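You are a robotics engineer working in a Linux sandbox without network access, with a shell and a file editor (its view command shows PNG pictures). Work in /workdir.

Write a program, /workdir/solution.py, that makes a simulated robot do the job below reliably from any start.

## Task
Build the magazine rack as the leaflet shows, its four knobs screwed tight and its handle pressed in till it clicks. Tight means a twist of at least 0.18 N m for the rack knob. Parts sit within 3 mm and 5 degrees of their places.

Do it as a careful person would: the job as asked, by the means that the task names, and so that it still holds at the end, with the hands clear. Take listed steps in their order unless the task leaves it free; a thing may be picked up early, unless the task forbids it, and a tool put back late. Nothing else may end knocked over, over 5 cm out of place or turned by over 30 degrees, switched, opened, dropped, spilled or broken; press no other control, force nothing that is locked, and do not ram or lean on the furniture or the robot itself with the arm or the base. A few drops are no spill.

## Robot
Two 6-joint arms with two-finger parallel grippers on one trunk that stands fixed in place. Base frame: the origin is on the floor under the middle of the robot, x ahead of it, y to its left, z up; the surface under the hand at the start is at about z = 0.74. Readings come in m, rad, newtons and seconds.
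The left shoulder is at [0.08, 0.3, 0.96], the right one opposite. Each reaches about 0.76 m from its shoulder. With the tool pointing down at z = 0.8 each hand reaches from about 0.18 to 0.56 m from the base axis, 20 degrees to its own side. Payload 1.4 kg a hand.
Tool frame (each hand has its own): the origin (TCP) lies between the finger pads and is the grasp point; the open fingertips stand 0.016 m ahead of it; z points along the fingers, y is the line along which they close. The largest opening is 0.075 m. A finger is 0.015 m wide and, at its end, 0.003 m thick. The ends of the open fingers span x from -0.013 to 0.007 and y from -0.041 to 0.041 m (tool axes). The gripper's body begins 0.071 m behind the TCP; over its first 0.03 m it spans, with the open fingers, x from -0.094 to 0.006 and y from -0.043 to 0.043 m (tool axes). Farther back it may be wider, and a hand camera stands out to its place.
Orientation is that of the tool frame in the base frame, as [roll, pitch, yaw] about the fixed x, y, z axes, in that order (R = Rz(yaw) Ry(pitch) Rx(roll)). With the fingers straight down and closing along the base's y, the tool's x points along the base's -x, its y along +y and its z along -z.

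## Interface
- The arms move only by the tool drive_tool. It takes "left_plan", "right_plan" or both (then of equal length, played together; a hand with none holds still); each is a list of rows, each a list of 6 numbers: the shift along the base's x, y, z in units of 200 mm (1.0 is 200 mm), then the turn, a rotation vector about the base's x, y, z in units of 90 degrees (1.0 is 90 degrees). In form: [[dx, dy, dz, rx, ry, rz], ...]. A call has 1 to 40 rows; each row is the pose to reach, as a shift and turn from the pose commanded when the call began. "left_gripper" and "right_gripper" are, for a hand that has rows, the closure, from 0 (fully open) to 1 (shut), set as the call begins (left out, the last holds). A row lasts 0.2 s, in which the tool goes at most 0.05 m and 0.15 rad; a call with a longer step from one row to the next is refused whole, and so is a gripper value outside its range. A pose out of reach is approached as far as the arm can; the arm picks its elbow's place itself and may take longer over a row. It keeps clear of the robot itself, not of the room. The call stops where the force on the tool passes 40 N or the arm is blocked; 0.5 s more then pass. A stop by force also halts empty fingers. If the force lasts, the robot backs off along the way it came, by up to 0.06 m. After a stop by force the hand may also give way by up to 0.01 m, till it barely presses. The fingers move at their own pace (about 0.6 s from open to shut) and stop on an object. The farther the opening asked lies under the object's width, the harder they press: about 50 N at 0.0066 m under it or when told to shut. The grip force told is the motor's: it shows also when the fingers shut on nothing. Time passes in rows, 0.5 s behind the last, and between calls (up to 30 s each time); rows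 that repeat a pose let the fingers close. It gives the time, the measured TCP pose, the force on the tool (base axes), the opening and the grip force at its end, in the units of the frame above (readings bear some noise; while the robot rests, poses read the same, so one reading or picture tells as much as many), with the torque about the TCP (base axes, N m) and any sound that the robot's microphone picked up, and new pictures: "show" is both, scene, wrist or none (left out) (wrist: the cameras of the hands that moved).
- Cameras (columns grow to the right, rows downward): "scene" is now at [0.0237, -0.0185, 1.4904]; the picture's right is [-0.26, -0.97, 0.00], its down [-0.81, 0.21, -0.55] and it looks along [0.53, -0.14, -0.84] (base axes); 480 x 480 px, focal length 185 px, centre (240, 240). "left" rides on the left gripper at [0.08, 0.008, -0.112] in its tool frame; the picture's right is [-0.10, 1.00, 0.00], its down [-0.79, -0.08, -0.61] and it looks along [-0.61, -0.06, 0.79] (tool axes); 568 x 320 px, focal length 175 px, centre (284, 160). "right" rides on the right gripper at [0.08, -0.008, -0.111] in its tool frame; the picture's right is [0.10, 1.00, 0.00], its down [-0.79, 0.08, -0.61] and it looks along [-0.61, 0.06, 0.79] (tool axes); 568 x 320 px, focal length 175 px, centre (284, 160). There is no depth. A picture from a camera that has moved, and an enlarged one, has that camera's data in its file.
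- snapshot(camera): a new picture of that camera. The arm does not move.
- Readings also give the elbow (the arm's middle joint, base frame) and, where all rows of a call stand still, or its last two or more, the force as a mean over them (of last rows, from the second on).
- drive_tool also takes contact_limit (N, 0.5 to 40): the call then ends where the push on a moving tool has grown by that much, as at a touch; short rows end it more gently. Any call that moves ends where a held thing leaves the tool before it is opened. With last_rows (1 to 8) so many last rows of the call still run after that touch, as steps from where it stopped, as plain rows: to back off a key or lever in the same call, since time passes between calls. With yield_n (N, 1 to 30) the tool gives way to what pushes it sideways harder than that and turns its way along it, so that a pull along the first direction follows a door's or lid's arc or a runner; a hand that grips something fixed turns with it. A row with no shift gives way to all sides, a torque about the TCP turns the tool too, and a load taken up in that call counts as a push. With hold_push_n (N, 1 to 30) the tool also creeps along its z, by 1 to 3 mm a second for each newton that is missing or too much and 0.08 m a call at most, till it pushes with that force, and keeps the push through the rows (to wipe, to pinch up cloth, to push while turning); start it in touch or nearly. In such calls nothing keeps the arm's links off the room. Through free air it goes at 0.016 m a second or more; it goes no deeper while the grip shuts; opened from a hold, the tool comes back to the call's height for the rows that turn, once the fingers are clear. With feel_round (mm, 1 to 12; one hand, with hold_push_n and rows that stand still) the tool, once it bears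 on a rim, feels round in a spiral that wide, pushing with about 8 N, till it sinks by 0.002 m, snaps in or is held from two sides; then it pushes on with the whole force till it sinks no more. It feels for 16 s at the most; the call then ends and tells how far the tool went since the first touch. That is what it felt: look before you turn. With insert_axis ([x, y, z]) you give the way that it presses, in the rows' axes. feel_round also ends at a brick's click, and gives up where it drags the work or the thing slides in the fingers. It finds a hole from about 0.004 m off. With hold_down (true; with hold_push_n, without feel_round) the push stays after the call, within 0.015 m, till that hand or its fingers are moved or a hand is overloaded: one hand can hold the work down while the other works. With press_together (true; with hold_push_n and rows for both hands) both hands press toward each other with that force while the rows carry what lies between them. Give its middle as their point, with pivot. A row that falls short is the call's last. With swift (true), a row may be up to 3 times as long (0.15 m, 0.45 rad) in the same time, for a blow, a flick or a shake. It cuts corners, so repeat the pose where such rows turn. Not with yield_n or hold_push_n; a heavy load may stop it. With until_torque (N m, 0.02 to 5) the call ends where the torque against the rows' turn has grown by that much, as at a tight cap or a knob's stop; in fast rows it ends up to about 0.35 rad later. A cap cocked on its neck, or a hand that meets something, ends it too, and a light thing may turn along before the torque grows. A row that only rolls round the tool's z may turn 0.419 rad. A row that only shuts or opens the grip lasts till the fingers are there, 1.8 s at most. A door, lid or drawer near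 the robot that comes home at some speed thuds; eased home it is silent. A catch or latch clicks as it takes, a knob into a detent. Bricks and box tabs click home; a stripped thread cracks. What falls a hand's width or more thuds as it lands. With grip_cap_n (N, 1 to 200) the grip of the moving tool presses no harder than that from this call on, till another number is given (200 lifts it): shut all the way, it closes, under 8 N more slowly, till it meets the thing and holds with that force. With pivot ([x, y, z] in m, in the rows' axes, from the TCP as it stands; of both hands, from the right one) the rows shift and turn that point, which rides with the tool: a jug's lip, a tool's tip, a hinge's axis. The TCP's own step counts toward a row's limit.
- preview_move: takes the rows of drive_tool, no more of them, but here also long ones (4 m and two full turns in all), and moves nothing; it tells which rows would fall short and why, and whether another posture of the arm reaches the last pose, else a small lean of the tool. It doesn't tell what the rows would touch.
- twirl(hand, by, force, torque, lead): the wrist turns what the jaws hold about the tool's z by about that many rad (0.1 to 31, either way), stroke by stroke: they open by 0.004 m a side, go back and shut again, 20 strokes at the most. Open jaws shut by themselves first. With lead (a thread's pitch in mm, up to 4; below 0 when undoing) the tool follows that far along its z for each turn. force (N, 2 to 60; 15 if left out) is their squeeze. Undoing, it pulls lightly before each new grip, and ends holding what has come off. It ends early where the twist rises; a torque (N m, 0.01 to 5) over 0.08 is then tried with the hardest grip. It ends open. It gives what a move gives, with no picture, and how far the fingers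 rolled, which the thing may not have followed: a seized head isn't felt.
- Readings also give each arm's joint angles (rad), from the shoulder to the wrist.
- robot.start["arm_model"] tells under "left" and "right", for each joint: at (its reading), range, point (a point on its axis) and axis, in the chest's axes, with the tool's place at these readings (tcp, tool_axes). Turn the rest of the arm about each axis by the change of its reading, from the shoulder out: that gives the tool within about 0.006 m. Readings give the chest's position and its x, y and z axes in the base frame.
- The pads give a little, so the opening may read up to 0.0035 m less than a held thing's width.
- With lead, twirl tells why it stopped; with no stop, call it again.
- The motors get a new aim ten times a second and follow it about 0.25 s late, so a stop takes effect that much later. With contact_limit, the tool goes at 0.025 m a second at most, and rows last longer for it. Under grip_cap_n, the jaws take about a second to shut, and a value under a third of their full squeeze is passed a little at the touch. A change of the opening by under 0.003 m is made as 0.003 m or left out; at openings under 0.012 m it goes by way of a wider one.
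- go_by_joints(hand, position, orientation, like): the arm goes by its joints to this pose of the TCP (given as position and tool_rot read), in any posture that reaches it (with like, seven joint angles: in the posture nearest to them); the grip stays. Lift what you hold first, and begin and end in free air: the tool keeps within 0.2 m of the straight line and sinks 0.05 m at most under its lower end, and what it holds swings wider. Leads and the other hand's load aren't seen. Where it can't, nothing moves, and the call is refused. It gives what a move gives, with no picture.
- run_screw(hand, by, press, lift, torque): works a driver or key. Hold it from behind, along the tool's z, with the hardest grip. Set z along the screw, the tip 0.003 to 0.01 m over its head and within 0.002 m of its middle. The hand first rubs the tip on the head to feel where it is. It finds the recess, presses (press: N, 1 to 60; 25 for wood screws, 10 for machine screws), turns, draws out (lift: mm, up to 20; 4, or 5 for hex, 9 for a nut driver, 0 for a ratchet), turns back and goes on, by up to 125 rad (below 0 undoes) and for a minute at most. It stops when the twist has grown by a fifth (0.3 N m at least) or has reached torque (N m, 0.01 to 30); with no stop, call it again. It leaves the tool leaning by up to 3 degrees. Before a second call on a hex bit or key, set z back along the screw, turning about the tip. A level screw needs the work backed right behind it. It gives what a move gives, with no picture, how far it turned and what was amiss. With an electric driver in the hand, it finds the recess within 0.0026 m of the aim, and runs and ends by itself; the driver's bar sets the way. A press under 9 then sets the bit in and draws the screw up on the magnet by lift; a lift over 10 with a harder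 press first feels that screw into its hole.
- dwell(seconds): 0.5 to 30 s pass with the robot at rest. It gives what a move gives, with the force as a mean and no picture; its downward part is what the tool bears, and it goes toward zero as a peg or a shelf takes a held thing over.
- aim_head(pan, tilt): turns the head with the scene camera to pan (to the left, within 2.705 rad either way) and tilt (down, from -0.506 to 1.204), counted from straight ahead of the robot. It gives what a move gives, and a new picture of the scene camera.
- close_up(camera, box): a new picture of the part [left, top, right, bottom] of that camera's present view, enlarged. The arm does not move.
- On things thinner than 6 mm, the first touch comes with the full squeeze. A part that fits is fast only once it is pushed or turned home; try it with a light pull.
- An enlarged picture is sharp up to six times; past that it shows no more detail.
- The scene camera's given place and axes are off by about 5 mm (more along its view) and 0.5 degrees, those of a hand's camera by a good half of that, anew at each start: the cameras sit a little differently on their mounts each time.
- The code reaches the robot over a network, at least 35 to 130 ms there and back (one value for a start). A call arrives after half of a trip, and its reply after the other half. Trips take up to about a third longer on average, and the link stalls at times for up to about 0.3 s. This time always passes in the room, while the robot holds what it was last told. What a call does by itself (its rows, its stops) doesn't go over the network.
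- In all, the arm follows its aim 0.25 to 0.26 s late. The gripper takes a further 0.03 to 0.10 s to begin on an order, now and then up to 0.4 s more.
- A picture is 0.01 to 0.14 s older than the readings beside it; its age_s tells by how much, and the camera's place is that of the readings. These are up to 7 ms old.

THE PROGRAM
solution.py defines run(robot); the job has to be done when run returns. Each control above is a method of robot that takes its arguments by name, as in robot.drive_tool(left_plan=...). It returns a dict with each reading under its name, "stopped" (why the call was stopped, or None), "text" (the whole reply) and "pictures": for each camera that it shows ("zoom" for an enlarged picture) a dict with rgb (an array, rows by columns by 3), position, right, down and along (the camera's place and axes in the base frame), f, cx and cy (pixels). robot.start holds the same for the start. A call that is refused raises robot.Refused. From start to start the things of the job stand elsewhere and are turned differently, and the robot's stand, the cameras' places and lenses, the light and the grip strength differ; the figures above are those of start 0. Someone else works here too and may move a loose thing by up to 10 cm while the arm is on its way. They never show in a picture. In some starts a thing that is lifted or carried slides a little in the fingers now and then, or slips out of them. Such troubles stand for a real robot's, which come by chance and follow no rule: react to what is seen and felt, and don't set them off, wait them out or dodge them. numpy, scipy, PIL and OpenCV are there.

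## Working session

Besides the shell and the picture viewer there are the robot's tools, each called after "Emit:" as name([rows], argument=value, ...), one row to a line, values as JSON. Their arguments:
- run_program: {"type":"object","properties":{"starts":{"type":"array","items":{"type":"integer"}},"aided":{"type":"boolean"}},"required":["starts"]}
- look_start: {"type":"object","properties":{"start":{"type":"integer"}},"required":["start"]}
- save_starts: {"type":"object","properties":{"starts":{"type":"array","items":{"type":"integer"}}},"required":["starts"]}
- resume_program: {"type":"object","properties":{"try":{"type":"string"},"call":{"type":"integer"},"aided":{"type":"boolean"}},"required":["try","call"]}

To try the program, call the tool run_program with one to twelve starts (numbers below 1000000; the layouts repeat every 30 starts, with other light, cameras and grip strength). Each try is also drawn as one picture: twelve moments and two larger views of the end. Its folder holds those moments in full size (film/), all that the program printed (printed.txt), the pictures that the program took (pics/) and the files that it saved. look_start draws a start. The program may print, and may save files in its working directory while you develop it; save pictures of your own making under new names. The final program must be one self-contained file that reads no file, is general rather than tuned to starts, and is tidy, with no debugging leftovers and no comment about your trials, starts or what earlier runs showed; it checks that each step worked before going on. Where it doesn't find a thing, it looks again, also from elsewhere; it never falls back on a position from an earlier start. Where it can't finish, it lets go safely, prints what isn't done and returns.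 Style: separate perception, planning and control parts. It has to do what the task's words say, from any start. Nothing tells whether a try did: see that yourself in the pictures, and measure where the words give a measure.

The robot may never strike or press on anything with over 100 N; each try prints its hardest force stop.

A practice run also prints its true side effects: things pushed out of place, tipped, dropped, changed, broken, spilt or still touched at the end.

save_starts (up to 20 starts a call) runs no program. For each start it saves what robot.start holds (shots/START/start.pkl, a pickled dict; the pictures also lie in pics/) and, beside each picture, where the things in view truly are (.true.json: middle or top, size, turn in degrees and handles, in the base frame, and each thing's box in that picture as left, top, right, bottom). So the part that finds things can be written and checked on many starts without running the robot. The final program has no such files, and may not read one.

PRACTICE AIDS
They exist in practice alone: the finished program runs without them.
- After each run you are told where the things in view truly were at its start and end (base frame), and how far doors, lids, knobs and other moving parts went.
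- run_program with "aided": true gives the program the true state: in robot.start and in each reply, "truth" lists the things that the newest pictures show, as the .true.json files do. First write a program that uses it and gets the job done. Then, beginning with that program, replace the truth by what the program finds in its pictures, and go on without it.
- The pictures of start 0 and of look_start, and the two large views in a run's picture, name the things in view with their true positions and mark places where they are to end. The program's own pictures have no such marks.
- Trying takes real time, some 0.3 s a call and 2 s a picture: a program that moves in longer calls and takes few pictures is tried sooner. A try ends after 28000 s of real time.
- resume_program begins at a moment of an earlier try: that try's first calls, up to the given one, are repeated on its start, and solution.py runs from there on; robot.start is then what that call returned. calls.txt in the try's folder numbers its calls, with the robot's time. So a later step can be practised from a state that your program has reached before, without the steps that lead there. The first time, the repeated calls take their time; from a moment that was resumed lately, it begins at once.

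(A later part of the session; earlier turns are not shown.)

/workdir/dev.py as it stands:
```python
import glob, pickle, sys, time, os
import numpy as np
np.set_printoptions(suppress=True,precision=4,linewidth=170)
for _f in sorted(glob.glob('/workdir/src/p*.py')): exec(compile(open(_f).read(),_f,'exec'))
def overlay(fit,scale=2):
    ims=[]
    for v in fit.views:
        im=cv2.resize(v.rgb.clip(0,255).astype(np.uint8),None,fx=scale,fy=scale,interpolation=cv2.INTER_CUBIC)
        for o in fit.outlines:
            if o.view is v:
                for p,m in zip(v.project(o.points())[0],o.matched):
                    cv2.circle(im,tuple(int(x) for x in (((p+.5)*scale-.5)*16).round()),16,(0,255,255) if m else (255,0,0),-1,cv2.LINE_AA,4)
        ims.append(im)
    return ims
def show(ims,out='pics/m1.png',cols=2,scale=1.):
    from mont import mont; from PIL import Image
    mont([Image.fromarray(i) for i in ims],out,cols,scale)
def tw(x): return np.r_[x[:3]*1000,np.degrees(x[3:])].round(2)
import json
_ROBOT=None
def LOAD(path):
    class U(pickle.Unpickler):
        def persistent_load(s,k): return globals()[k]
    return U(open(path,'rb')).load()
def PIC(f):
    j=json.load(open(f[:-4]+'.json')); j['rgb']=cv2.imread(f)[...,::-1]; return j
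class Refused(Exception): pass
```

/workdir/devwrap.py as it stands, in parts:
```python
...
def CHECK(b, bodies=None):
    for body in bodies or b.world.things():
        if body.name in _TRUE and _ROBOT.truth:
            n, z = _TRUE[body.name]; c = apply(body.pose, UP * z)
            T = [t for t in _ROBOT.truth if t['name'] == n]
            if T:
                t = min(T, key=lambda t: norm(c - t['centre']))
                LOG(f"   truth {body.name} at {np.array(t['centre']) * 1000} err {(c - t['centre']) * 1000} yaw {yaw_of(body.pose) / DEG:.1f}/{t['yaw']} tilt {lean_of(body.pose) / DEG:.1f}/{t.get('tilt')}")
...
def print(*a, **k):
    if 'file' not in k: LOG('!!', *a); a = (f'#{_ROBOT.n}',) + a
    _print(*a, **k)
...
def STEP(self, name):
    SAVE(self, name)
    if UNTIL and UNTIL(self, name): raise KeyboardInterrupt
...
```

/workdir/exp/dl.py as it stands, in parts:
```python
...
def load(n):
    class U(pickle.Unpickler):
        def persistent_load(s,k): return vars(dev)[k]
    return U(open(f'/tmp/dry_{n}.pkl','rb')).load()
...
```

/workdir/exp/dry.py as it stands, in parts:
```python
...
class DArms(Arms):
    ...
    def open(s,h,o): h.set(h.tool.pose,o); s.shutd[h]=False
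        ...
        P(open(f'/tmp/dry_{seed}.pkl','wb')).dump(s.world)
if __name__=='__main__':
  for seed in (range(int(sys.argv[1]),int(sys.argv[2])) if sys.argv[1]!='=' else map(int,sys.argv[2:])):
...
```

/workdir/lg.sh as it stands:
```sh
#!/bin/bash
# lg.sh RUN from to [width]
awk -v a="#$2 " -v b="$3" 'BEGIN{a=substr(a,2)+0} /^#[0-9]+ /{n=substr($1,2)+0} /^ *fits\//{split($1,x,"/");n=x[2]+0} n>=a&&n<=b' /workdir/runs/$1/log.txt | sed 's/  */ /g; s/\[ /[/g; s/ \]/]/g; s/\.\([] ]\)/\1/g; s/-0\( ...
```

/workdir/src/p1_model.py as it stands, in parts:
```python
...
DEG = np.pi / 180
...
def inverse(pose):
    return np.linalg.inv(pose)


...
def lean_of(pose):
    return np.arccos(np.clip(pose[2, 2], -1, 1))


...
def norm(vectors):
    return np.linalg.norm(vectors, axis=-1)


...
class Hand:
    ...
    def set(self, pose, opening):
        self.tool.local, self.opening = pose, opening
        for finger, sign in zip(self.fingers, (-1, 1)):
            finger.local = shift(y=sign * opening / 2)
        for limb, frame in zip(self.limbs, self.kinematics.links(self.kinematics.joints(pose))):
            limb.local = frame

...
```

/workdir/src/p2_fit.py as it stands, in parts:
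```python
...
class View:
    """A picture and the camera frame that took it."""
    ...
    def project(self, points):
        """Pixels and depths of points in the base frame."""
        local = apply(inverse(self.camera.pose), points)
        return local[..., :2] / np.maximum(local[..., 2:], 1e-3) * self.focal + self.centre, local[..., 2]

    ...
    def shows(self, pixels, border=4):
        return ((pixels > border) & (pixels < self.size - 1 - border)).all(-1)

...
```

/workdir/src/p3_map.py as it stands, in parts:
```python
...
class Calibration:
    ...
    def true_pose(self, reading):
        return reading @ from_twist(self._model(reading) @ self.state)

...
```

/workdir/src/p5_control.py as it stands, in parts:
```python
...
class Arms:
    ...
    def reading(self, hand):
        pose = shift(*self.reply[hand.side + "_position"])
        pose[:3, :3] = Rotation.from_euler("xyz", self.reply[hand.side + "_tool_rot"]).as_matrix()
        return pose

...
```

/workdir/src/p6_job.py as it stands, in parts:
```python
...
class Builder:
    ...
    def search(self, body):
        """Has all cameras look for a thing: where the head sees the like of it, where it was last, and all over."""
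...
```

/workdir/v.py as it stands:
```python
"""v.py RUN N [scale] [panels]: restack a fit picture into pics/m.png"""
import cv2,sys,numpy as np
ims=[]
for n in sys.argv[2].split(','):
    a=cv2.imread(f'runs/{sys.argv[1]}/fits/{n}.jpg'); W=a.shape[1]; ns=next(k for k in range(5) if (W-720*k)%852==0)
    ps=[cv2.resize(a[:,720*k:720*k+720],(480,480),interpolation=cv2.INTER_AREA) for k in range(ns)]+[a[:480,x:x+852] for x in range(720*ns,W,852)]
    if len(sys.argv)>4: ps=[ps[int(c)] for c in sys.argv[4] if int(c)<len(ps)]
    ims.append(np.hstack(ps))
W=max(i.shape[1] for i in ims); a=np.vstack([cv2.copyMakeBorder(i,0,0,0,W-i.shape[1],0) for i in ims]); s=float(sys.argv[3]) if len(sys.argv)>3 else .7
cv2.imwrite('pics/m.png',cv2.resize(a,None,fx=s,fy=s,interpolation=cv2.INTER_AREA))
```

```bash
cd /workdir; ./lg.sh 030_start122 640 700 150 | grep -v "attempt" | cut -c1-150 | head -60;  ./lg.sh 030_start122 640 700 150 | grep "attempt" | head -17
```

```text
#640 846s R 5r [0 0.1 49.9 0 0 0] p[447.5 -112.7 948.9] F[0.6 -0.4 -2.4] T[0.0, -0.03, 0.03] w42.5 g0 
#641 851s L 21r [-291.7 188.8 13.9 -14.7 23.9 128.8] p[207.3 499.3 1036] F[0.2 0.4 2] T[-0.06, 0.03, -0.08] w27.7 g0 
#642 857s R 24r [-212.9 -383.4 85.7 -22.4 46.8 -142.9] p[235 -495.1 1035.7] F[2 -3.6 2.7] T[0.02, -0.05, 0.05] w42.5 g0 
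#643 858s R 3r [-15 -5.5 0.6 -0.9 0.6 -7.1] p[220.1 -500.6 1036.5] F[2.1 -1.8 2.6] T[0.07, 0.0, 0.01] w42.5 g0 
 fits/645 0.3s [(183, 245), (323, 356)] base[0.4 -0.1 0 0 0 -0.1](234, 303)~0.64 handle stand[-0.2 0.5 0 0 0 0.1](203, 216)~0.89 spindle tray[-0.1 0.1
 fits/646 0.1s [(16, 24)] knob[-0.8 -0.9 1.6 0 0 0.1](16, 24)~0.48
 fits/646b 0.0s [(15, 24)] knob[-0.1 -0.1 0.1 0 0 0](15, 24)~0.47
#649 865s L 24r [372 -400.6 -42 44 -17.9 -149.5] p[578.2 100.8 992.3] F[-0.9 0.5 0.4] T[0.0, 0.12, 0.06] w27.7 g0 
 fits/650 0.2s [(214, 225)] left hand[-0.3 -0.7 0 0.1 0.1 0](0, 0)
#651 872s R 24r [375.1 311 -50.1 -33.9 -7 141.9] p[593 -191.8 987.6] F[-7.6 -1.5 -2.9] T[-0.01, -0.02, 0.02] w42.5 g0 
#652 872s R 1r [0 0 0 0 0 0] p[593 -191.8 987.7] F[-4.5 -1.3 -1.5] T[-0.02, 0.05, -0.01] w42.5 g0 
 fits/653 0.1s [(206, 246)] right hand[-0.7 -0.2 -1 0.1 0.1 -0.3](0, 0)
 fits/658 0.1s [(8, 10), (16, 26), (12, 23)] site[-16.1 2.1 3.9 0 0 0.7](36, 59)
 fits/658b 0.1s [(8, 9), (18, 26), (13, 23)] site[-16.1 2.2 -16.1 0 0 0.2](39, 58)
 fits/658bb 0.2s [(0, 0), (0, 25), (9, 27)] site[8.4 12.8 -4.8 0 0 0.3](9, 52)
 fits/658bbb 0.1s [(6, 8), (18, 25), (13, 24)] site[-0.5 -0.5 -0.2 0 0 -3.6](37, 57) left hand[0.5 -1.4 -0.6 0 0 0](0, 0) right hand[-0.2 -0.7 0.4 0 0
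 fits/658bbbb 0.1s [(7, 19), (15, 45), (12, 42)] site[-0.2 -1.4 -2.9 0 0 -6.4](34, 106) left hand[0.1 -1.7 -1.2 0 0 0](0, 0) right hand[-0.1 -0.1 0 0 
 fits/658bbbbb 0.1s [(5, 8), (34, 44), (18, 24)] site[0.5 -1.3 -1.7 0 0 -7](57, 76) left hand[0.5 -1.3 -0.5 0 0 0](0, 0) right hand[-0.1 0.6 -0.3 0 0 
 fits/658bbbbbb 0.1s [(9, 11), (14, 44), (17, 24)] site[0.7 -1.3 -1.9 0 0 -20.4](40, 79) left hand[0.5 -1.1 -0.2 0 0 0](0, 0) right hand[0 0.3 -0.6 0 
 fits/658bbbbbbb 0.1s [(6, 8), (6, 21), (9, 24)] site[-1 0.6 -1.5 0 0 13.2](21, 53) left hand[0.7 -1.2 -0.4 0 0 0](0, 0) right hand[-0.5 0.2 -0.7 0 0 
 fits/658bbbbbbbb 0.1s [(8, 12), (14, 26), (12, 24)] site[-1.1 0 -1 0 0 -5.7](34, 62) left hand[-0.6 -0.3 -0.6 0 0 0](0, 0) right hand[0.4 0.3 0.2 0 0
 fits/658bbbbbbbbb 0.2s [(3, 18), (11, 26), (7, 27)] site[-1.5 -1.2 -1.2 0 0 6.5](21, 71) left hand[-0.3 -0.1 -0.4 0 0 0](0, 0) right hand[0.6 0.5 0.1
 fits/658bbbbbbbbbb 0.2s [(10, 12), (20, 26), (15, 42)] site[-0.6 -0.9 -2 0 0 16](45, 80) left hand[-0.2 -0.9 -0.5 0 0 0](0, 0) right hand[0.4 0.7 -0.
 fits/658bbbbbbbbbbb 0.1s [(5, 11), (19, 26), (18, 44)] site[-0.7 -1.4 -1.9 0 0 4.6](42, 81) left hand[0.3 -0.7 -0.6 0 0 0](0, 0) right hand[0.6 0.8 -
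 fits/658bbbbbbbbbbbb 0.2s [(6, 10), (19, 26), (15, 43)] site[0.2 -0.9 -1.4 0 0 -28.8](40, 79) left hand[-0.4 0.3 -0.6 0 0 0](0, 0) right hand[0.9 0.9
 fits/658bbbbbbbbbbbbb 0.2s [(4, 8), (10, 25), (11, 41)] site[-2 -0.7 -1.4 0 0 4.5](25, 74) left hand[0 -1.9 -1.3 0 0 0](0, 0) right hand[0.3 -0.8 0.5
 fits/658bbbbbbbbbbbbbb 0.1s [(5, 8), (16, 42), (10, 38)] site[-1.1 -0.4 -1 0 0 -5.4](31, 88) left hand[-0.5 0 -0.6 0 0 0](0, 0) right hand[0.3 0.2 0.
 fits/658bbbbbbbbbbbbbbb 0.1s [(4, 9), (13, 43), (5, 17)] site[-1.4 -0.6 -0.5 0 0 -19.1](22, 69) left hand[-0.3 0.6 0.1 0 0 0](0, 0) right hand[-0.3 -
 fits/658bbbbbbbbbbbbbbbb 0.1s [(11, 13), (26, 46), (19, 24)] site[0 -1 -1.6 0 0 15.4](56, 83) left hand[1 -1.1 -0.6 0 0 0](0, 0) right hand[-0.2 0.2 
 truth knob at [442 -24 754] err [-7.1 -0.4 0.3] yaw 89.7/-6.0 tilt 90.0/90
#659 881s L 24r [-370.4 400.1 44.5 -44.3 17.5 149.3] p[209.7 500.3 1038.8] F[0.6 1.1 0] T[0.0, -0.06, -0.05] w27.7 g0 
#660 887s R 24r [-372.5 -308.9 48.9 34.6 7.5 -141.9] p[223.5 -499.8 1037] F[-0.3 -1.1 1.4] T[-0.02, -0.04, 0.05] w42.5 g0 
#661 888s R 1r [0 0 0 0 0 0] p[223.5 -499.8 1037] F[-0.1 -0.6 -0.6] T[-0.07, -0.04, 0.04] w42.5 g0 
== checkpoint find a knob call 661 t=888
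#662 894s {right_gripper: 0.5} R 1r [0 0 0 0 0 0] p[223.5 -499.3 1036.9] F[-0.3 -0.6 0] T[-0.01, -0.03, 0.01] w37.4 g0 
#663 902s R 24r [242.7 481.2 -44 31.1 -38.2 136.5] p[465.5 -18.4 995.4] F[1.2 -1.1 3.3] T[0.04, 0.04, 0.04] w37.4 g0 
#664 904s R 7r [-21.8 -9 -177.1 -12.4 16.8 0.8] p[441.6 -26.3 817.4] F[-4.1 -2.2 0.6] T[0.02, 0.03, 0.04] w37.4 g0 
 fits/666 0.3s [(243, 285), (178, 259)] right hand[0.5 -2.4 -1.2 0.5 0.2 -0.2](0, 0) knob[0 0.7 1.1 0 0 0](24, 29)~0.71
#667 906s R 4r [-0.8 -0.1 -34.8 0.3 0.2 0.3] p[443.4 -25.5 783.4] F[2.4 1.3 1.2] T[0.0, 0.12, -0.03] w37.4 g0 
 fits/669 0.3s [(241, 280), (175, 251)] right hand[-0.1 -1.4 -1.2 0.3 0 -0.3](0, 0) knob[0 -2.6 0.9 0 0 0](18, 24)~0.62
#670 908s R 2r [-4.3 -0.9 -5.7 -0.2 0.3 0.1] p[437.1 -27 775.9] F[6.6 0.9 1.6] T[-0.01, 0.02, -0.01] w37.4 g0 
#671 908s R 2r [0.5 -0.1 0.5 -0.1 -0.2 0.1] p[437.7 -26.9 775.8] F[0.1 -0.3 1.4] T[0.02, -0.02, 0.03] w37.4 g0 
#672 910s {right_gripper: 1.0} R 3r [0 0 0 0 0 0] p[440.4 -27.2 777.2] F[-0.9 -0.7 1.1] T[0.04, 0.1, -0.06] w25.0 g57 
#673 911s R 4r [1.4 0 40.4 -0.1 -0.4 0.1] p[440.4 -28.2 813.1] F[6.9 0.6 -2.4] T[0.08, -0.02, -0.05] w25.0 g58 
#674 919s R 24r [66.5 -106.9 79.6 0.1 -11.5 -46.7] p[505.5 -135.4 893.7] F[5 1.2 -0.6] T[0.03, 0.08, 0.03] w25.0 g58 
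#675 921s R 11r [-64.3 -86.3 -106.5 6.3 11.8 -41] p[440.2 -220.9 786.7] F[1.1 -0.6 -2.5] T[0.02, 0.04, 0.02] w25.0 g58 
 fits/676 0.2s [(173, 227)] right hand[-1.1 0.8 0.4 0 -0.2 -0.2](3, 21)
#677 924s {contact_limit: 15} R 7r [3.2 -2.7 -25.5 -0.4 -1 -0.8] p[446.1 -223.4 764.5] F[-1.5 -0.3 3.9] T[-0.03, 0.06, -0.01] w25.0 g58 
 fits/678 0.1s [(126, 162)] right hand[-1.1 0.8 0 -0.1 -0.1 -0.1](3, 21)
 touch [2.8 1.2 -3.4 0.2 -0.5 0]
#679 925s R 1r [2.2 0.9 6.7 0.2 -0.4 0] p[447.2 -222.5 768.5] F[3.2 0.2 -4.3] T[0.03, -0.08, 0.06] w25.0 g58 
#680 926s R 1r [0.2 0.1 -0.1 0 -0.2 -0.1] p[447.1 -222.5 768.5] F[1.4 0.5 -4] T[-0.01, -0.07, 0.07] w25.0 g58 
#681 926s {right_gripper: 0.44} R 1r [0 0 0 0 0 0] p[447.9 -223.6 768.6] F[-0.7 0.6 -1.6] T[-0.02, -0.03, -0.03] w42.1 g0 
#682 928s R 6r [-15.9 -9.6 56.3 0.1 -0.1 0] p[432.2 -233.2 825.7] F[-0.2 0 -2.5] T[-0.01, -0.08, -0.02] w42.1 g0 
== checkpoint turn a knob up call 682 t=928
#683 933s R 17r [-211.7 -266.7 210.5 -17.4 32.3 -46.8] p[221.5 -500.1 1036.5] F[-0.4 1.4 -3] T[-0.02, -0.06, -0.03] w42.1 g0 
#686 940s L 24r [382 -488.8 -21 56.3 -36.3 -148] p[588.9 12.3 1018.7] F[-1.6 1.3 0.2] T[0.02, 0.1, 0.04] w27.7 g0 
#687 941s L 5r [-29.3 -99.7 -3 1.5 -7.7 -15.1] p[559.1 -88.2 1015.7] F[-6.1 4.5 -0.9] T[0.01, 0.04, 0.06] w27.7 g0 
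 fits/688 0.1s [(238, 256)] left hand[-0.8 -1.3 0.8 0.3 0.1 0.3](0, 0)
#689 947s R 24r [383 138.2 -50.5 -34.4 -9.4 141.7] p[603.9 -360.7 988.4] F[5.1 -1 2] T[-0.02, 0.03, 0.03] w42.1 g0 
 attempt 6.3 [436.1 -23.9 755.9] [0 0 1] True
 attempt 7.2 [436.2 -23.9 755.9] [0 0 1] True
 attempt -12.9 [446.8 -48.4 787.2] [0 0 1] False
 attempt 9.4 [435.6 -23.3 755.7] [0 0 1] True
 attempt -10.9 [434.8 -23.7 753] [0 0 -1] False
 attempt 18.1 [434.9 -24.4 754.3] [-0.1 -1 0] True
 attempt 1.1 [434.9 -24.6 754] [0.2 -1 0] True
 attempt -5.5 [436.8 -22.9 754.4] [1 -0.3 0] False
 attempt 4.0 [436.1 -22.8 755] [1 -0.1 0] True
 attempt -9.1 [435 -22.4 754.8] [0.8 0.6 0] False
 attempt 7.6 [435.2 -23.2 753.9] [0.2 1 0] True
 attempt 2.9 [434.7 -23.2 754.1] [-0.1 1 0] True
 attempt 1.0 [435.3 -24.1 754.6] [0 1 0] True
 attempt -8.5 [435.5 -21.8 754.5] [-0.9 0.4 0] False
 attempt -9.4 [435.7 -22.8 754.9] [-1 0.1 0] False
 attempt -8.7 [435.6 -22.5 755.4] [-1 -0.2 0] False
 attempt 15.5 [435.2 -23.9 754.3] [-0.2 -1 0] True
```

```bash
cd /workdir; ./lg.sh 030_start122 690 790 230 | grep -v "attempt" | grep -v "site\[" | grep -E "truth|==|gripper|touch|offsets|contact" | cut -c1-150 | head -50
```

```text
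 truth knob at [449 -214 754] err [-6.7 -1.2 1.6] yaw -75.7/-90.0 tilt 0.0/90
== checkpoint find a knob call 699 t=965
#708 976s {right_gripper: 1.0} R 3r [0 0 0 0 0 0] p[448.3 -217.1 764] F[-4.9 -1.3 -0.2] T[0.0, 0.04, 0.01] w25.7 g57 
#713 989s {contact_limit: 15} R 8r [-0.2 3.8 -28 0.5 0 0.2] p[281.3 -106.5 918.4] F[-2.5 -2.8 -0.2] T[-0.11, 0.0, 0.04] w25.7 g57 STOP row 8 (righ 
 touch [-0.8 -4 6.4 -1 -0.4 0.5]
 offsets [1.3 1.5 12.7] 0.4
 truth knob at [285 -124 924] err [-7.5 5.1 -3.3] yaw 29.5/39.0 tilt 0.4/92
 truth base at [341 14 823] err [-5.7 0.1 0] yaw 89.5/-90.0 tilt 0.0/0
 offsets [0.3 0 12.8] 0.4
 truth knob at [285 -126 924] err [-8.6 5.6 -3.2] yaw 29.5/39.0 tilt 0.4/92
 truth base at [341 14 823] err [-5.7 0.1 0] yaw 89.5/-90.0 tilt 0.0/0
#745 1006s {contact_limit: 15} R 3r [-0.1 0 -11.6 -0.1 -0.1 0] p[284.7 -135.6 927.2] F[-1.9 -1.5 -0.5] T[-0.02, -0.02, 0.0] w25.7 g57 STOP row 3 (righ
 offsets [-2.3 -0.5 8] 0.1
 truth knob at [284 -126 919] err [-10.3 5.1 -3] yaw 29.7/37.0 tilt 0.1/92
 truth base at [341 14 823] err [-5.7 0.1 0] yaw 89.4/-90.0 tilt 0.0/0
 offsets [1.3 -0.4 14.4] 0.2
 truth knob at [286 -126 925] err [-8.5 5.3 -2.6] yaw 29.5/37.0 tilt 0.2/91
 truth base at [341 14 823] err [-5.7 0.1 0] yaw 89.5/-90.0 tilt 0.0/0
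 offsets [0.5 -1.2 12.6] 0.3
 truth knob at [285 -127 923] err [-8.4 5.5 -2.4] yaw 29.5/37.0 tilt 0.3/91
 truth base at [341 14 823] err [-5.7 0.1 0] yaw 89.5/-90.0 tilt 0.0/0
#773 1016s {contact_limit: 15} R 3r [-0.3 0.8 -10.9 0.2 -0.1 0] p[285.8 -135.7 927.1] F[-3.8 -2.7 0.5] T[0.03, 0.0, 0.01] w25.7 g56 STOP row 3 (righ 
 offsets [-1.1 -2.2 8] 0.4
 truth knob at [285 -127 919] err [-10.1 4.4 -3] yaw 29.6/36.0 tilt 0.4/91
 truth base at [341 14 823] err [-5.7 0.1 0] yaw 89.5/-90.0 tilt 0.0/0
```

```bash
cd /workdir; ./py v.py 030_start122 658bbbbb 1.0
```

```text
(no output)
```

View /workdir/pics/m.png

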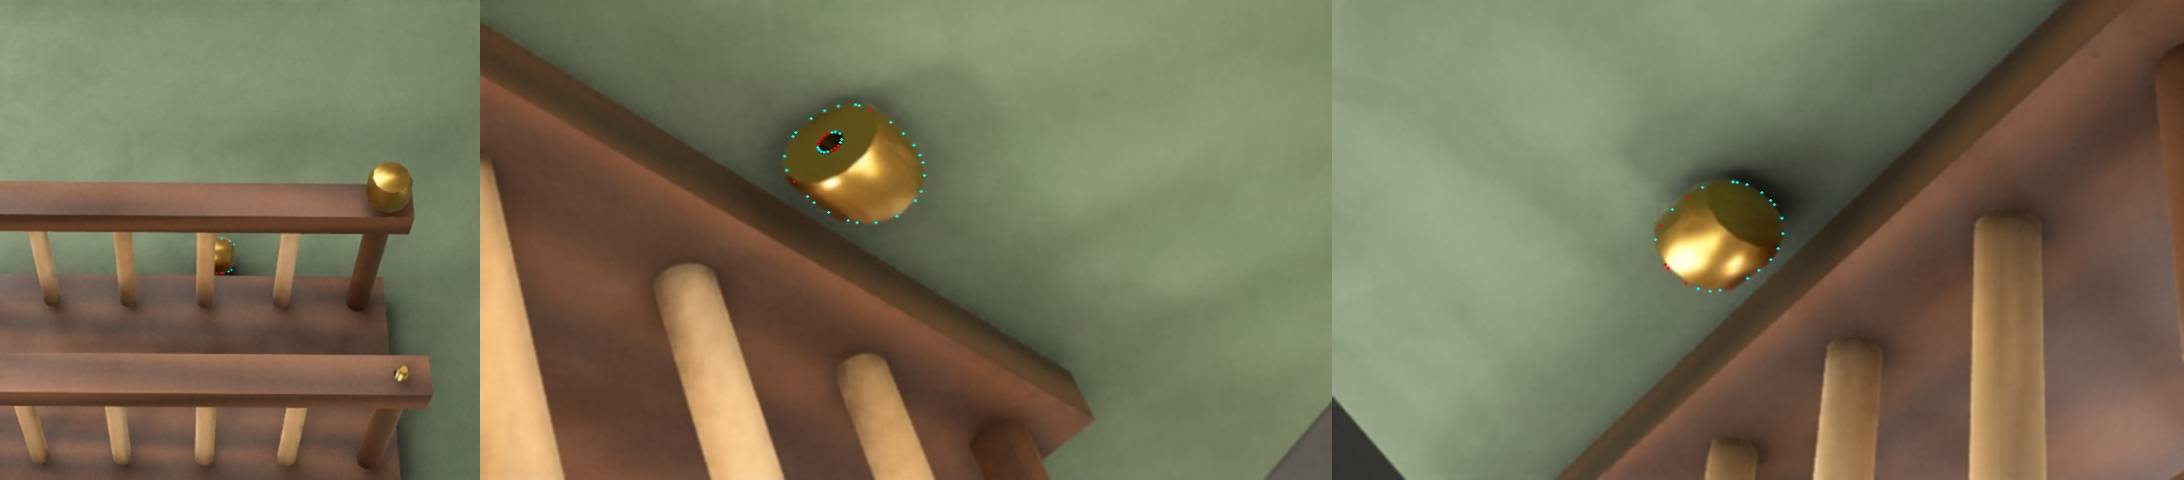

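```bash
cd /workdir; ./lg.sh 030_start122 690 700 150 | grep "attempt" | awk '{print $2,$6,$7,$8,$9}' | tr '\n' ';'; ls runs/030_start122/fits | grep -E "^69[0-9]bbb\." ; ./py v.py 030_start122 $(ls runs/030_start122/fits | grep -E "^69[0-9]bbb\." | sed 's/.jpg//') 0.8
```

```text
6.5 [0 0 1] True;5.1 [0 0 1] True;10.5 [0 0 1] True;9.2 [0 0 1] True;-9.2 [0 0 -1] False;-2.6 [-0.1 -1 0] False;-3.7 [0.3 -1 0] False;6.1 [1 -0.1 0] True;7.0 [1 -0.1 0] True;4.8 [1 0.1 0] True;-2.4 [0.1 1 0] False;4.9 [-0.1 1 0] True;1.9 [-0.1 1 0] False;7.4 [-1 0.1 0] True;5.7 [-1 0.1 0] True;5.6 [-1 -0.1 0] True;-6.7 [-0.3 -1 0] False;696bbb.jpg
```

View /workdir/pics/m.png

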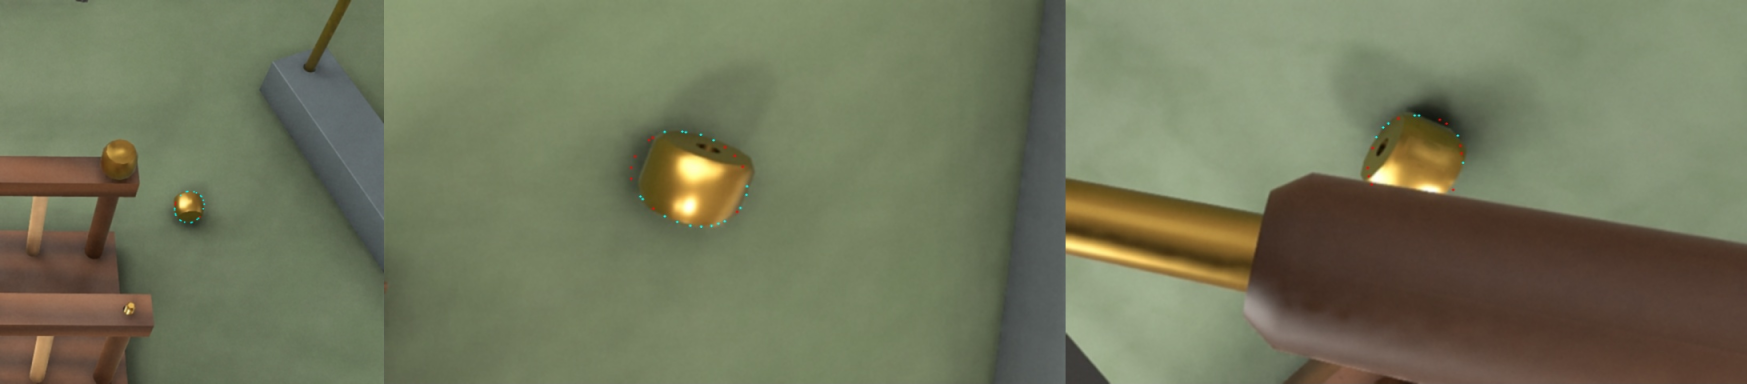

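```bash
cd /workdir; ls -t exp | head -30 | tr '\n' ' '; grep -l examine exp/*.py; grep -c "checkpoint find a knob" runs/0[23]*/log.txt | grep -v ":0" | sed 's/runs.//; s/.log.txt//' | tr '\n' ' '; ls runs/030_start122/pics | grep -E "^69[0-9]"; cat devwrap.py | head -90; nproc
```

```text
hc.py inj.py k2.py dry.py dl.py pb.py a12.py a13.py e.py syn.py g.py hs.py a11.py a10.py b2.py k1.py old.py a8.py b1.py a9.py sp1.py rails.py all.py m7.py m5.py m6.py m4.py m3.py cum.py m2.py exp/dry.py
022_start16:2 023_start61:4 023_start63:3 023_start68:2 023_start71:3 023_start73:3 023_start79:4 024_start43:1 024_start48:1 024_start66:1 029_start105:1 029_start63:1 029_start94:1 030_start120:4 030_start122:7 030_start125:1 030_start127:5 030_start130:4 030_start134:1 693_zoom.json
693_zoom.png
694_zoom.json
694_zoom.png
695_zoom.json
695_zoom.png
696_zoom.json
696_zoom.png
697_zoom.json
697_zoom.png
699_left.json
699_left.png


# ---------------- development wrapper ----------------
import pickle as _pickle, time as _time, traceback as _tb, os as _os
np.set_printoptions(suppress=True, precision=1, linewidth=200)
_LOG = open('log.txt', 'w')
def LOG(*a): print(*a, file=_LOG, flush=True)
def TW(x): return np.r_[x[:3] * 1000, np.degrees(x[3:])].round(1)
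_TIMES = {}
class _Proxy:
    def __init__(s, r, n=0): s.r, s.n, s.start, s.Refused, s.truth, s.clock = r, n, r.start, r.Refused, r.start.get('truth'), 0
    def __getattr__(s, name):
        def call(**k):
            s.n += 1; t0 = _time.time()
            try: rep = getattr(s.r, name)(**k)
            except s.Refused as e:
                LOG(f'#{s.n} {name} REFUSED {e}'); raise
            kind = name + str(k.get('camera', ''))[:5]; _TIMES.setdefault(kind, []).append(_time.time() - t0)
            if rep.get('truth'): s.truth = rep['truth']
            if 'left_position' in rep:
                s.clock = rep['clock']
                o = {a: (round(b, 2) if isinstance(b, float) else b) for a, b in k.items() if not a.endswith('_plan') and b != 200}
                t = f"#{s.n} {rep['clock']:.0f}s {name if name != 'drive_tool' else ''} {o if o else ''}"
                for h in ('left', 'right'):
                    if h + '_plan' in k or k.get('hand') == h:
                        if h + '_plan' in k: t += f" {h[0].upper()} {len(k[h + '_plan'])}r {TW(np.array(k[h + '_plan'][-1]) * Arms.ROW_UNITS)}"
                        t += f" p{np.array(rep[h + '_position']) * 1000} F{np.array(rep[h + '_wrist_force'])} T{np.array(rep[h + '_wrist_torque']).tolist()} w{rep[h + '_width'] * 1000:.1f} g{rep[h + '_gripper_force']:.0f}"
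                extra = [l for l in rep['text'].split('\n') if not l.startswith(('left_', 'right_', 'clock', 'chest', 'head pan', 'truth', 'stopped in row', 'stops so far')) and 'joints allow' not in l]
                LOG(t, ('STOP ' + str(rep['stopped'])[11:(22 if 'as much as was asked' in rep['stopped'] else 300)]) if rep['stopped'] else '', '|'.join(extra)[:400])
            return rep
        return call
_Fit = Fit
_ROBOT = None
class Fit(_Fit):
    def __init__(s, *a, **k):
        t = _time.process_time(); super().__init__(*a, **k)
        ims = []
        for v in s.views:
            im = cv2.resize(v.rgb.clip(0, 255).astype(np.uint8), None, fx=1.5, fy=1.5, interpolation=cv2.INTER_CUBIC)
            for o in s.outlines:
                if o.view is v:
                    for p, m in zip(v.project(o.points())[0], o.matched):
                        cv2.circle(im, tuple(int(x) for x in (((p + .5) * 1.5 - .5) * 16).round()), 14, (0, 255, 255) if m else (255, 0, 0), -1, cv2.LINE_AA, 4)
            ims.append(cv2.copyMakeBorder(im, 0, int(max(w.size[1] for w in s.views) * 1.5) - im.shape[0], 0, 0, cv2.BORDER_CONSTANT))
        _os.makedirs('fits', exist_ok=True); name = f'fits/{_ROBOT.n}'
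        while _os.path.exists(name + '.jpg'): name += 'b'
        cv2.imwrite(name + '.jpg', np.hstack(ims)[..., ::-1])
        LOG(f'   {name} {_time.process_time() - t:.1f}s', [s.counts(None, v) for v in s.views],
            *[f'{f.name}{TW(s.result(f)[0])}{s.counts([b for b in s.bodies if b.rides_on(f)])}' + (f'~{s.firmness(f):.2f}' if f in s.bodies else '') for f in list(s.freedoms)[:4]])
def _names(): return {k: v for k, v in globals().items() if isinstance(v, (type, Shape)) and getattr(v, '__module__', __name__) == Shape.__module__}
def SAVE(b, tag):
    ids = {id(v): k for k, v in _names().items()}; ids[id(_ROBOT)] = '_ROBOT'
    class P(_pickle.Pickler):
        def persistent_id(s, o): return ids.get(id(o))
    with open(f'state_{_ROBOT.n}.pkl', 'wb') as f: P(f).dump(b)
    LOG(f'== checkpoint {tag} call {_ROBOT.n} t={_ROBOT.clock:.0f}')
def LOAD(path):
    class U(_pickle.Unpickler):
        def persistent_load(s, k): return globals()[k]
    b = U(open(path, 'rb')).load(); w = b.world; w.holders = [w.base, w.stand, w.tray]
    for x in w.scenery(): x.shape.corners = np.vstack([q.corners for q in x.shape.solids])
    return b
_TRUE = {'base': ('magazine rack base', .083), 'spindle': ('spindle', .07), 'rail': ('rack rail', .01), 'knob': ('rack knob', .011), 'handle': ('rack handle', .1155)}
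def CHECK(b, bodies=None):
    for body in bodies or b.world.things():
        if body.name in _TRUE and _ROBOT.truth:
            n, z = _TRUE[body.name]; c = apply(body.pose, UP * z)
            T = [t for t in _ROBOT.truth if t['name'] == n]
            if T:
                t = min(T, key=lambda t: norm(c - t['centre']))
                LOG(f"   truth {body.name} at {np.array(t['centre']) * 1000} err {(c - t['centre']) * 1000} yaw {yaw_of(body.pose) / DEG:.1f}/{t['yaw']} tilt {lean_of(body.pose) / DEG:.1f}/{t.get('tilt')}")
_print = print
def print(*a, **k):
    if 'file' not in k: LOG('!!', *a); a = (f'#{_ROBOT.n}',) + a
    _print(*a, **k)
UNTIL = None
def STEP(self, name):
    SAVE(self, name)
    if UNTIL and UNTIL(self, name): raise KeyboardInterrupt
_run = run
def run(robot):
    global _ROBOT
    _ROBOT = _Proxy(robot, int(RESUME.split('_')[-1][:-4]) if RESUME else 0)
    try: main(LOAD(RESUME) if RESUME else Builder(_ROBOT))
    except KeyboardInterrupt: pass
    except Exception: LOG(_tb.format_exc()); print(_tb.format_exc()[-200:])
    LOG('real time', {k: (len(v), round(sum(v))) for k, v in _TIMES.items()}, 'cpu', round(_time.process_time()), 'sim', _ROBOT.clock)
2
```

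```bash
cd /workdir; cat > exp/att.py <<'E'
exec(open('dev.py').read())
import re
LOG=CHECK=STEP=lambda *a,**k:None
class R: Refused=Refused
def LOAD2(path):
    class U(pickle.Unpickler):
        def persistent_load(s,k): return globals()[k]
        def find_class(s,m,n):
            if 'Refused' in n: return Refused
            return super().find_class(m,n)
    return U(open(path,'rb')).load()
def cases():
    for f in sorted(glob.glob('runs/0[23]*/log.txt')):
        d=f[:-8]; M=None
        L=open(f).read().split('\n')
        for i,l in enumerate(L):
            m=re.match(r'\s*fits/(\d+) .*site\[',l)
            if m: M=int(m[1]); first=i
            m=re.match(r'== checkpoint find a knob call (\d+)',l)
            if m:
                tr=[x for x in L[first:i] if 'truth knob' in x][-1]
                pos=np.array(re.search(r'at \[([^\]]*)\]',tr)[1].split(),float)/1000
                yield d,M,int(m[1]),pos,float(tr.split('/')[-1])
def setup(d,M,N,pos):
    b=LOAD2(f'{d}/state_{N}.pkl'); w=b.world; e=b.eyes
    off=0
    views=[]
    for n,cam in zip((M-2,M-1,M),(e.scene,w.hands['left'].camera,w.hands['right'].camera)):
        f=glob.glob(f'{d}/pics/{n:03d}_*.png')[0]
        views.append(View(PIC(f),cam,e.frames[cam.name].balance))
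    for v,(s,h) in zip(views[1:],w.hands.items()):
        h.set(e.calibrations[s].true_pose(v.reading@inverse(e.mounts[s])),h.opening)
    k=min(w.knobs,key=lambda k:norm(k.middle-pos))
    return b,views,k
if __name__=='__main__':
    for d,M,N,pos,tilt in cases():
        try: b,views,k=setup(d,M,N,pos)
        except Exception as ex: print(d,M,repr(ex)[:80]); continue
        print(d[5:],M,tilt,round(lean_of(k.pose)/DEG),[v.shows(v.project(k.middle)[0]) for v in views])
E
./py exp/att.py 2>&1 | sed 's/np.//g' | tail -60
```

```text
runs/022_start16 431 IndexError('list index out of range')
runs/022_start16 466 IndexError('list index out of range')
runs/023_start61 136 IndexError('list index out of range')
023_start61 175 180.0 180 [True_, False_, False_]
runs/023_start61 212 IndexError('list index out of range')
023_start61 279 180.0 180 [True_, True_, False_]
023_start63 71 0.0 0 [False_, True_, False_]
runs/023_start63 113 IndexError('list index out of range')
runs/023_start63 179 IndexError('list index out of range')
runs/023_start68 105 IndexError('list index out of range')
runs/023_start68 165 IndexError('list index out of range')
runs/023_start71 140 IndexError('list index out of range')
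runs/023_start71 187 IndexError('list index out of range')
runs/023_start71 257 IndexError('list index out of range')
runs/023_start73 146 IndexError('list index out of range')
runs/023_start73 179 IndexError('list index out of range')
runs/023_start73 268 IndexError('list index out of range')
runs/023_start79 74 IndexError('list index out of range')
runs/023_start79 113 IndexError('list index out of range')
runs/023_start79 153 IndexError('list index out of range')
runs/023_start79 220 IndexError('list index out of range')
024_start43 73 0.0 0 [True_, True_, False_]
runs/024_start48 114 IndexError('list index out of range')
runs/024_start66 600 IndexError('list index out of range')
runs/029_start105 558 IndexError('list index out of range')
029_start63 67 0.0 0 [False_, False_, True_]
runs/029_start94 490 IndexError('list index out of range')
030_start120 561 0.0 0 [False_, True_, True_]
runs/030_start120 634 IndexError('list index out of range')
runs/030_start120 669 IndexError('list index out of range')
runs/030_start120 705 IndexError('list index out of range')
030_start122 57 90.0 90 [False_, False_, True_]
runs/030_start122 93 IndexError('list index out of range')
runs/030_start122 142 IndexError('list index out of range')
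runs/030_start122 189 IndexError('list index out of range')
runs/030_start122 586 IndexError('list index out of range')
030_start122 658 90.0 90 [False_, True_, True_]
030_start122 696 90.0 0 [True_, False_, False_]
runs/030_start125 589 IndexError('list index out of range')
runs/030_start127 534 IndexError('list index out of range')
030_start127 608 0.0 0 [False_, False_, True_]
030_start127 863 180.0 180 [False_, False_, True_]
runs/030_start127 899 IndexError('list index out of range')
runs/030_start127 934 IndexError('list index out of range')
runs/030_start130 575 IndexError('list index out of range')
runs/030_start130 659 IndexError('list index out of range')
runs/030_start130 690 IndexError('list index out of range')
runs/030_start130 719 IndexError('list index out of range')
runs/030_start134 658 IndexError('list index out of range')
```

```bash
cd /workdir; sed -n 690,700p runs/030_start122/calls.txt | cut -c1-140; ls runs/030_start122/pics/*.png | wc -l; grep -c -E "close_up|snapshot|aim_head" runs/030_start122/calls.txt; ls runs/030_start122/pics/*.png | head -8 | xargs -n1 basename | tr '\n' ' '; head -8 runs/030_start122/calls.txt | cut -c1-100
```

```text
690 948.4 s drive_tool
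691 948.4 s snapshot
692 948.6 s close_up
693 948.7 s close_up
694 949.0 s close_up
695 949.0 s close_up
696 949.3 s close_up
697 957.1 s drive_tool
698 958.6 s drive_tool
699 964.7 s drive_tool
700 970.8 s drive_tool
1154
1151
000_left.png 000_right.png 000_scene.png 001_scene.png 006_zoom.png 007_zoom.png 008_zoom.png 009_zoom.png 1 1.2 s aim_head
2 2.4 s drive_tool
3 4.8 s drive_tool
4 8.6 s drive_tool
5 8.7 s close_up
6 8.7 s close_up
7 11.5 s close_up
8 15.0 s close_up
```

```bash
cd /workdir; sed -i 's/(M-2,M-1,M)/(M-1,M,M+1)/' exp/att.py; cat > exp/att2.py <<'E'
__name__='x'
exec(open('exp/att.py').read())
__name__='__main__'
ims=[]
for d,M,N,pos,tilt in cases():
    try: b,views,k=setup(d,M,N,pos)
    except Exception as ex: print(d,M,repr(ex)[:80]); continue
    row=[]
    for v in views:
        p,z=v.project(k.middle); r=.022*v.focal/z
        A=np.array([[45/r,0,45-p[0]*45/r],[0,45/r,45-p[1]*45/r]])
        row.append(cv2.warpAffine(v.rgb.astype(np.uint8),A,(90,90),flags=cv2.INTER_CUBIC))
    im=np.hstack(row); cv2.putText(im,f'{len(ims)}: {tilt:.0f}/{lean_of(k.pose)/DEG:.0f}',(1,11),0,.4,(255,255,255),1); ims.append(cv2.copyMakeBorder(im,0,4,0,6,cv2.BORDER_CONSTANT))
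show(ims,'pics/m.png',6)
E
sed -i "s/^__name__='x'$/NOMAIN=1/; /^__name__='__main__'$/d" exp/att2.py; sed -i "s/^if __name__=='__main__':/if 'NOMAIN' not in globals():/" exp/att.py; ./py exp/att2.py
```

```text
runs/022_start16 431 IndexError('list index out of range')
runs/022_start16 466 IndexError('list index out of range')
runs/023_start61 136 IndexError('list index out of range')
runs/023_start61 175 IndexError('list index out of range')
runs/023_start61 212 IndexError('list index out of range')
runs/023_start63 71 IndexError('list index out of range')
runs/023_start63 113 IndexError('list index out of range')
runs/023_start63 179 IndexError('list index out of range')
runs/023_start68 105 IndexError('list index out of range')
runs/023_start68 165 IndexError('list index out of range')
runs/023_start71 140 IndexError('list index out of range')
runs/023_start71 187 IndexError('list index out of range')
runs/023_start71 257 IndexError('list index out of range')
runs/023_start73 146 IndexError('list index out of range')
runs/023_start73 179 IndexError('list index out of range')
runs/023_start79 74 IndexError('list index out of range')
runs/023_start79 113 IndexError('list index out of range')
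runs/023_start79 153 IndexError('list index out of range')
runs/023_start79 220 IndexError('list index out of range')
runs/024_start48 114 IndexError('list index out of range')
runs/024_start66 600 IndexError('list index out of range')
runs/029_start105 558 IndexError('list index out of range')
runs/030_start120 561 IndexError('list index out of range')
runs/030_start120 634 IndexError('list index out of range')
runs/030_start120 669 IndexError('list index out of range')
runs/030_start120 705 IndexError('list index out of range')
runs/030_start122 57 IndexError('list index out of range')
runs/030_start122 93 IndexError('list index out of range')
runs/030_start122 142 IndexError('list index out of range')
runs/030_start122 189 IndexError('list index out of range')
runs/030_start122 586 IndexError('list index out of range')
runs/030_start122 658 IndexError('list index out of range')
runs/030_start125 589 IndexError('list index out of range')
runs/030_start127 534 IndexError('list index out of range')
runs/030_start127 608 IndexError('list index out of range')
runs/030_start127 863 IndexError('list index out of range')
runs/030_start127 899 IndexError('list index out of range')
runs/030_start127 934 IndexError('list index out of range')
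runs/030_start130 575 IndexError('list index out of range')
runs/030_start130 690 IndexError('list index out of range')
runs/030_start130 719 IndexError('list index out of range')
```

View /workdir/pics/m.png

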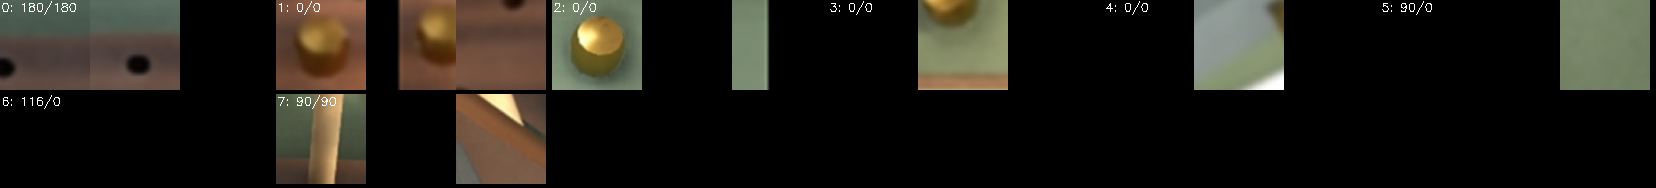

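```bash
cd /workdir; cat > /tmp/e.py <<'E'
s=open('exp/att.py').read()
s=s.replace("""    off=0
""","""    calls=[int(l.split()[0]) for l in open(d+'/calls.txt') if re.search('close_up|snapshot|aim_head',l)]
    files=sorted((f for f in glob.glob(d+'/pics/*.png') if '/000_' not in f),key=lambda f:int(f.split('/')[-1].split('_')[0]))
    P=dict(zip(calls,files))
""").replace("(M-1,M,M+1)","(M-2,M-1,M)").replace("f=glob.glob(f'{d}/pics/{n:03d}_*.png')[0]","f=P[n]")
open('exp/att.py','w').write(s)
E
./py /tmp/e.py; ./py exp/att2.py
```

```text
runs/022_start16 431 KeyError(429)
runs/022_start16 466 KeyError(464)
```

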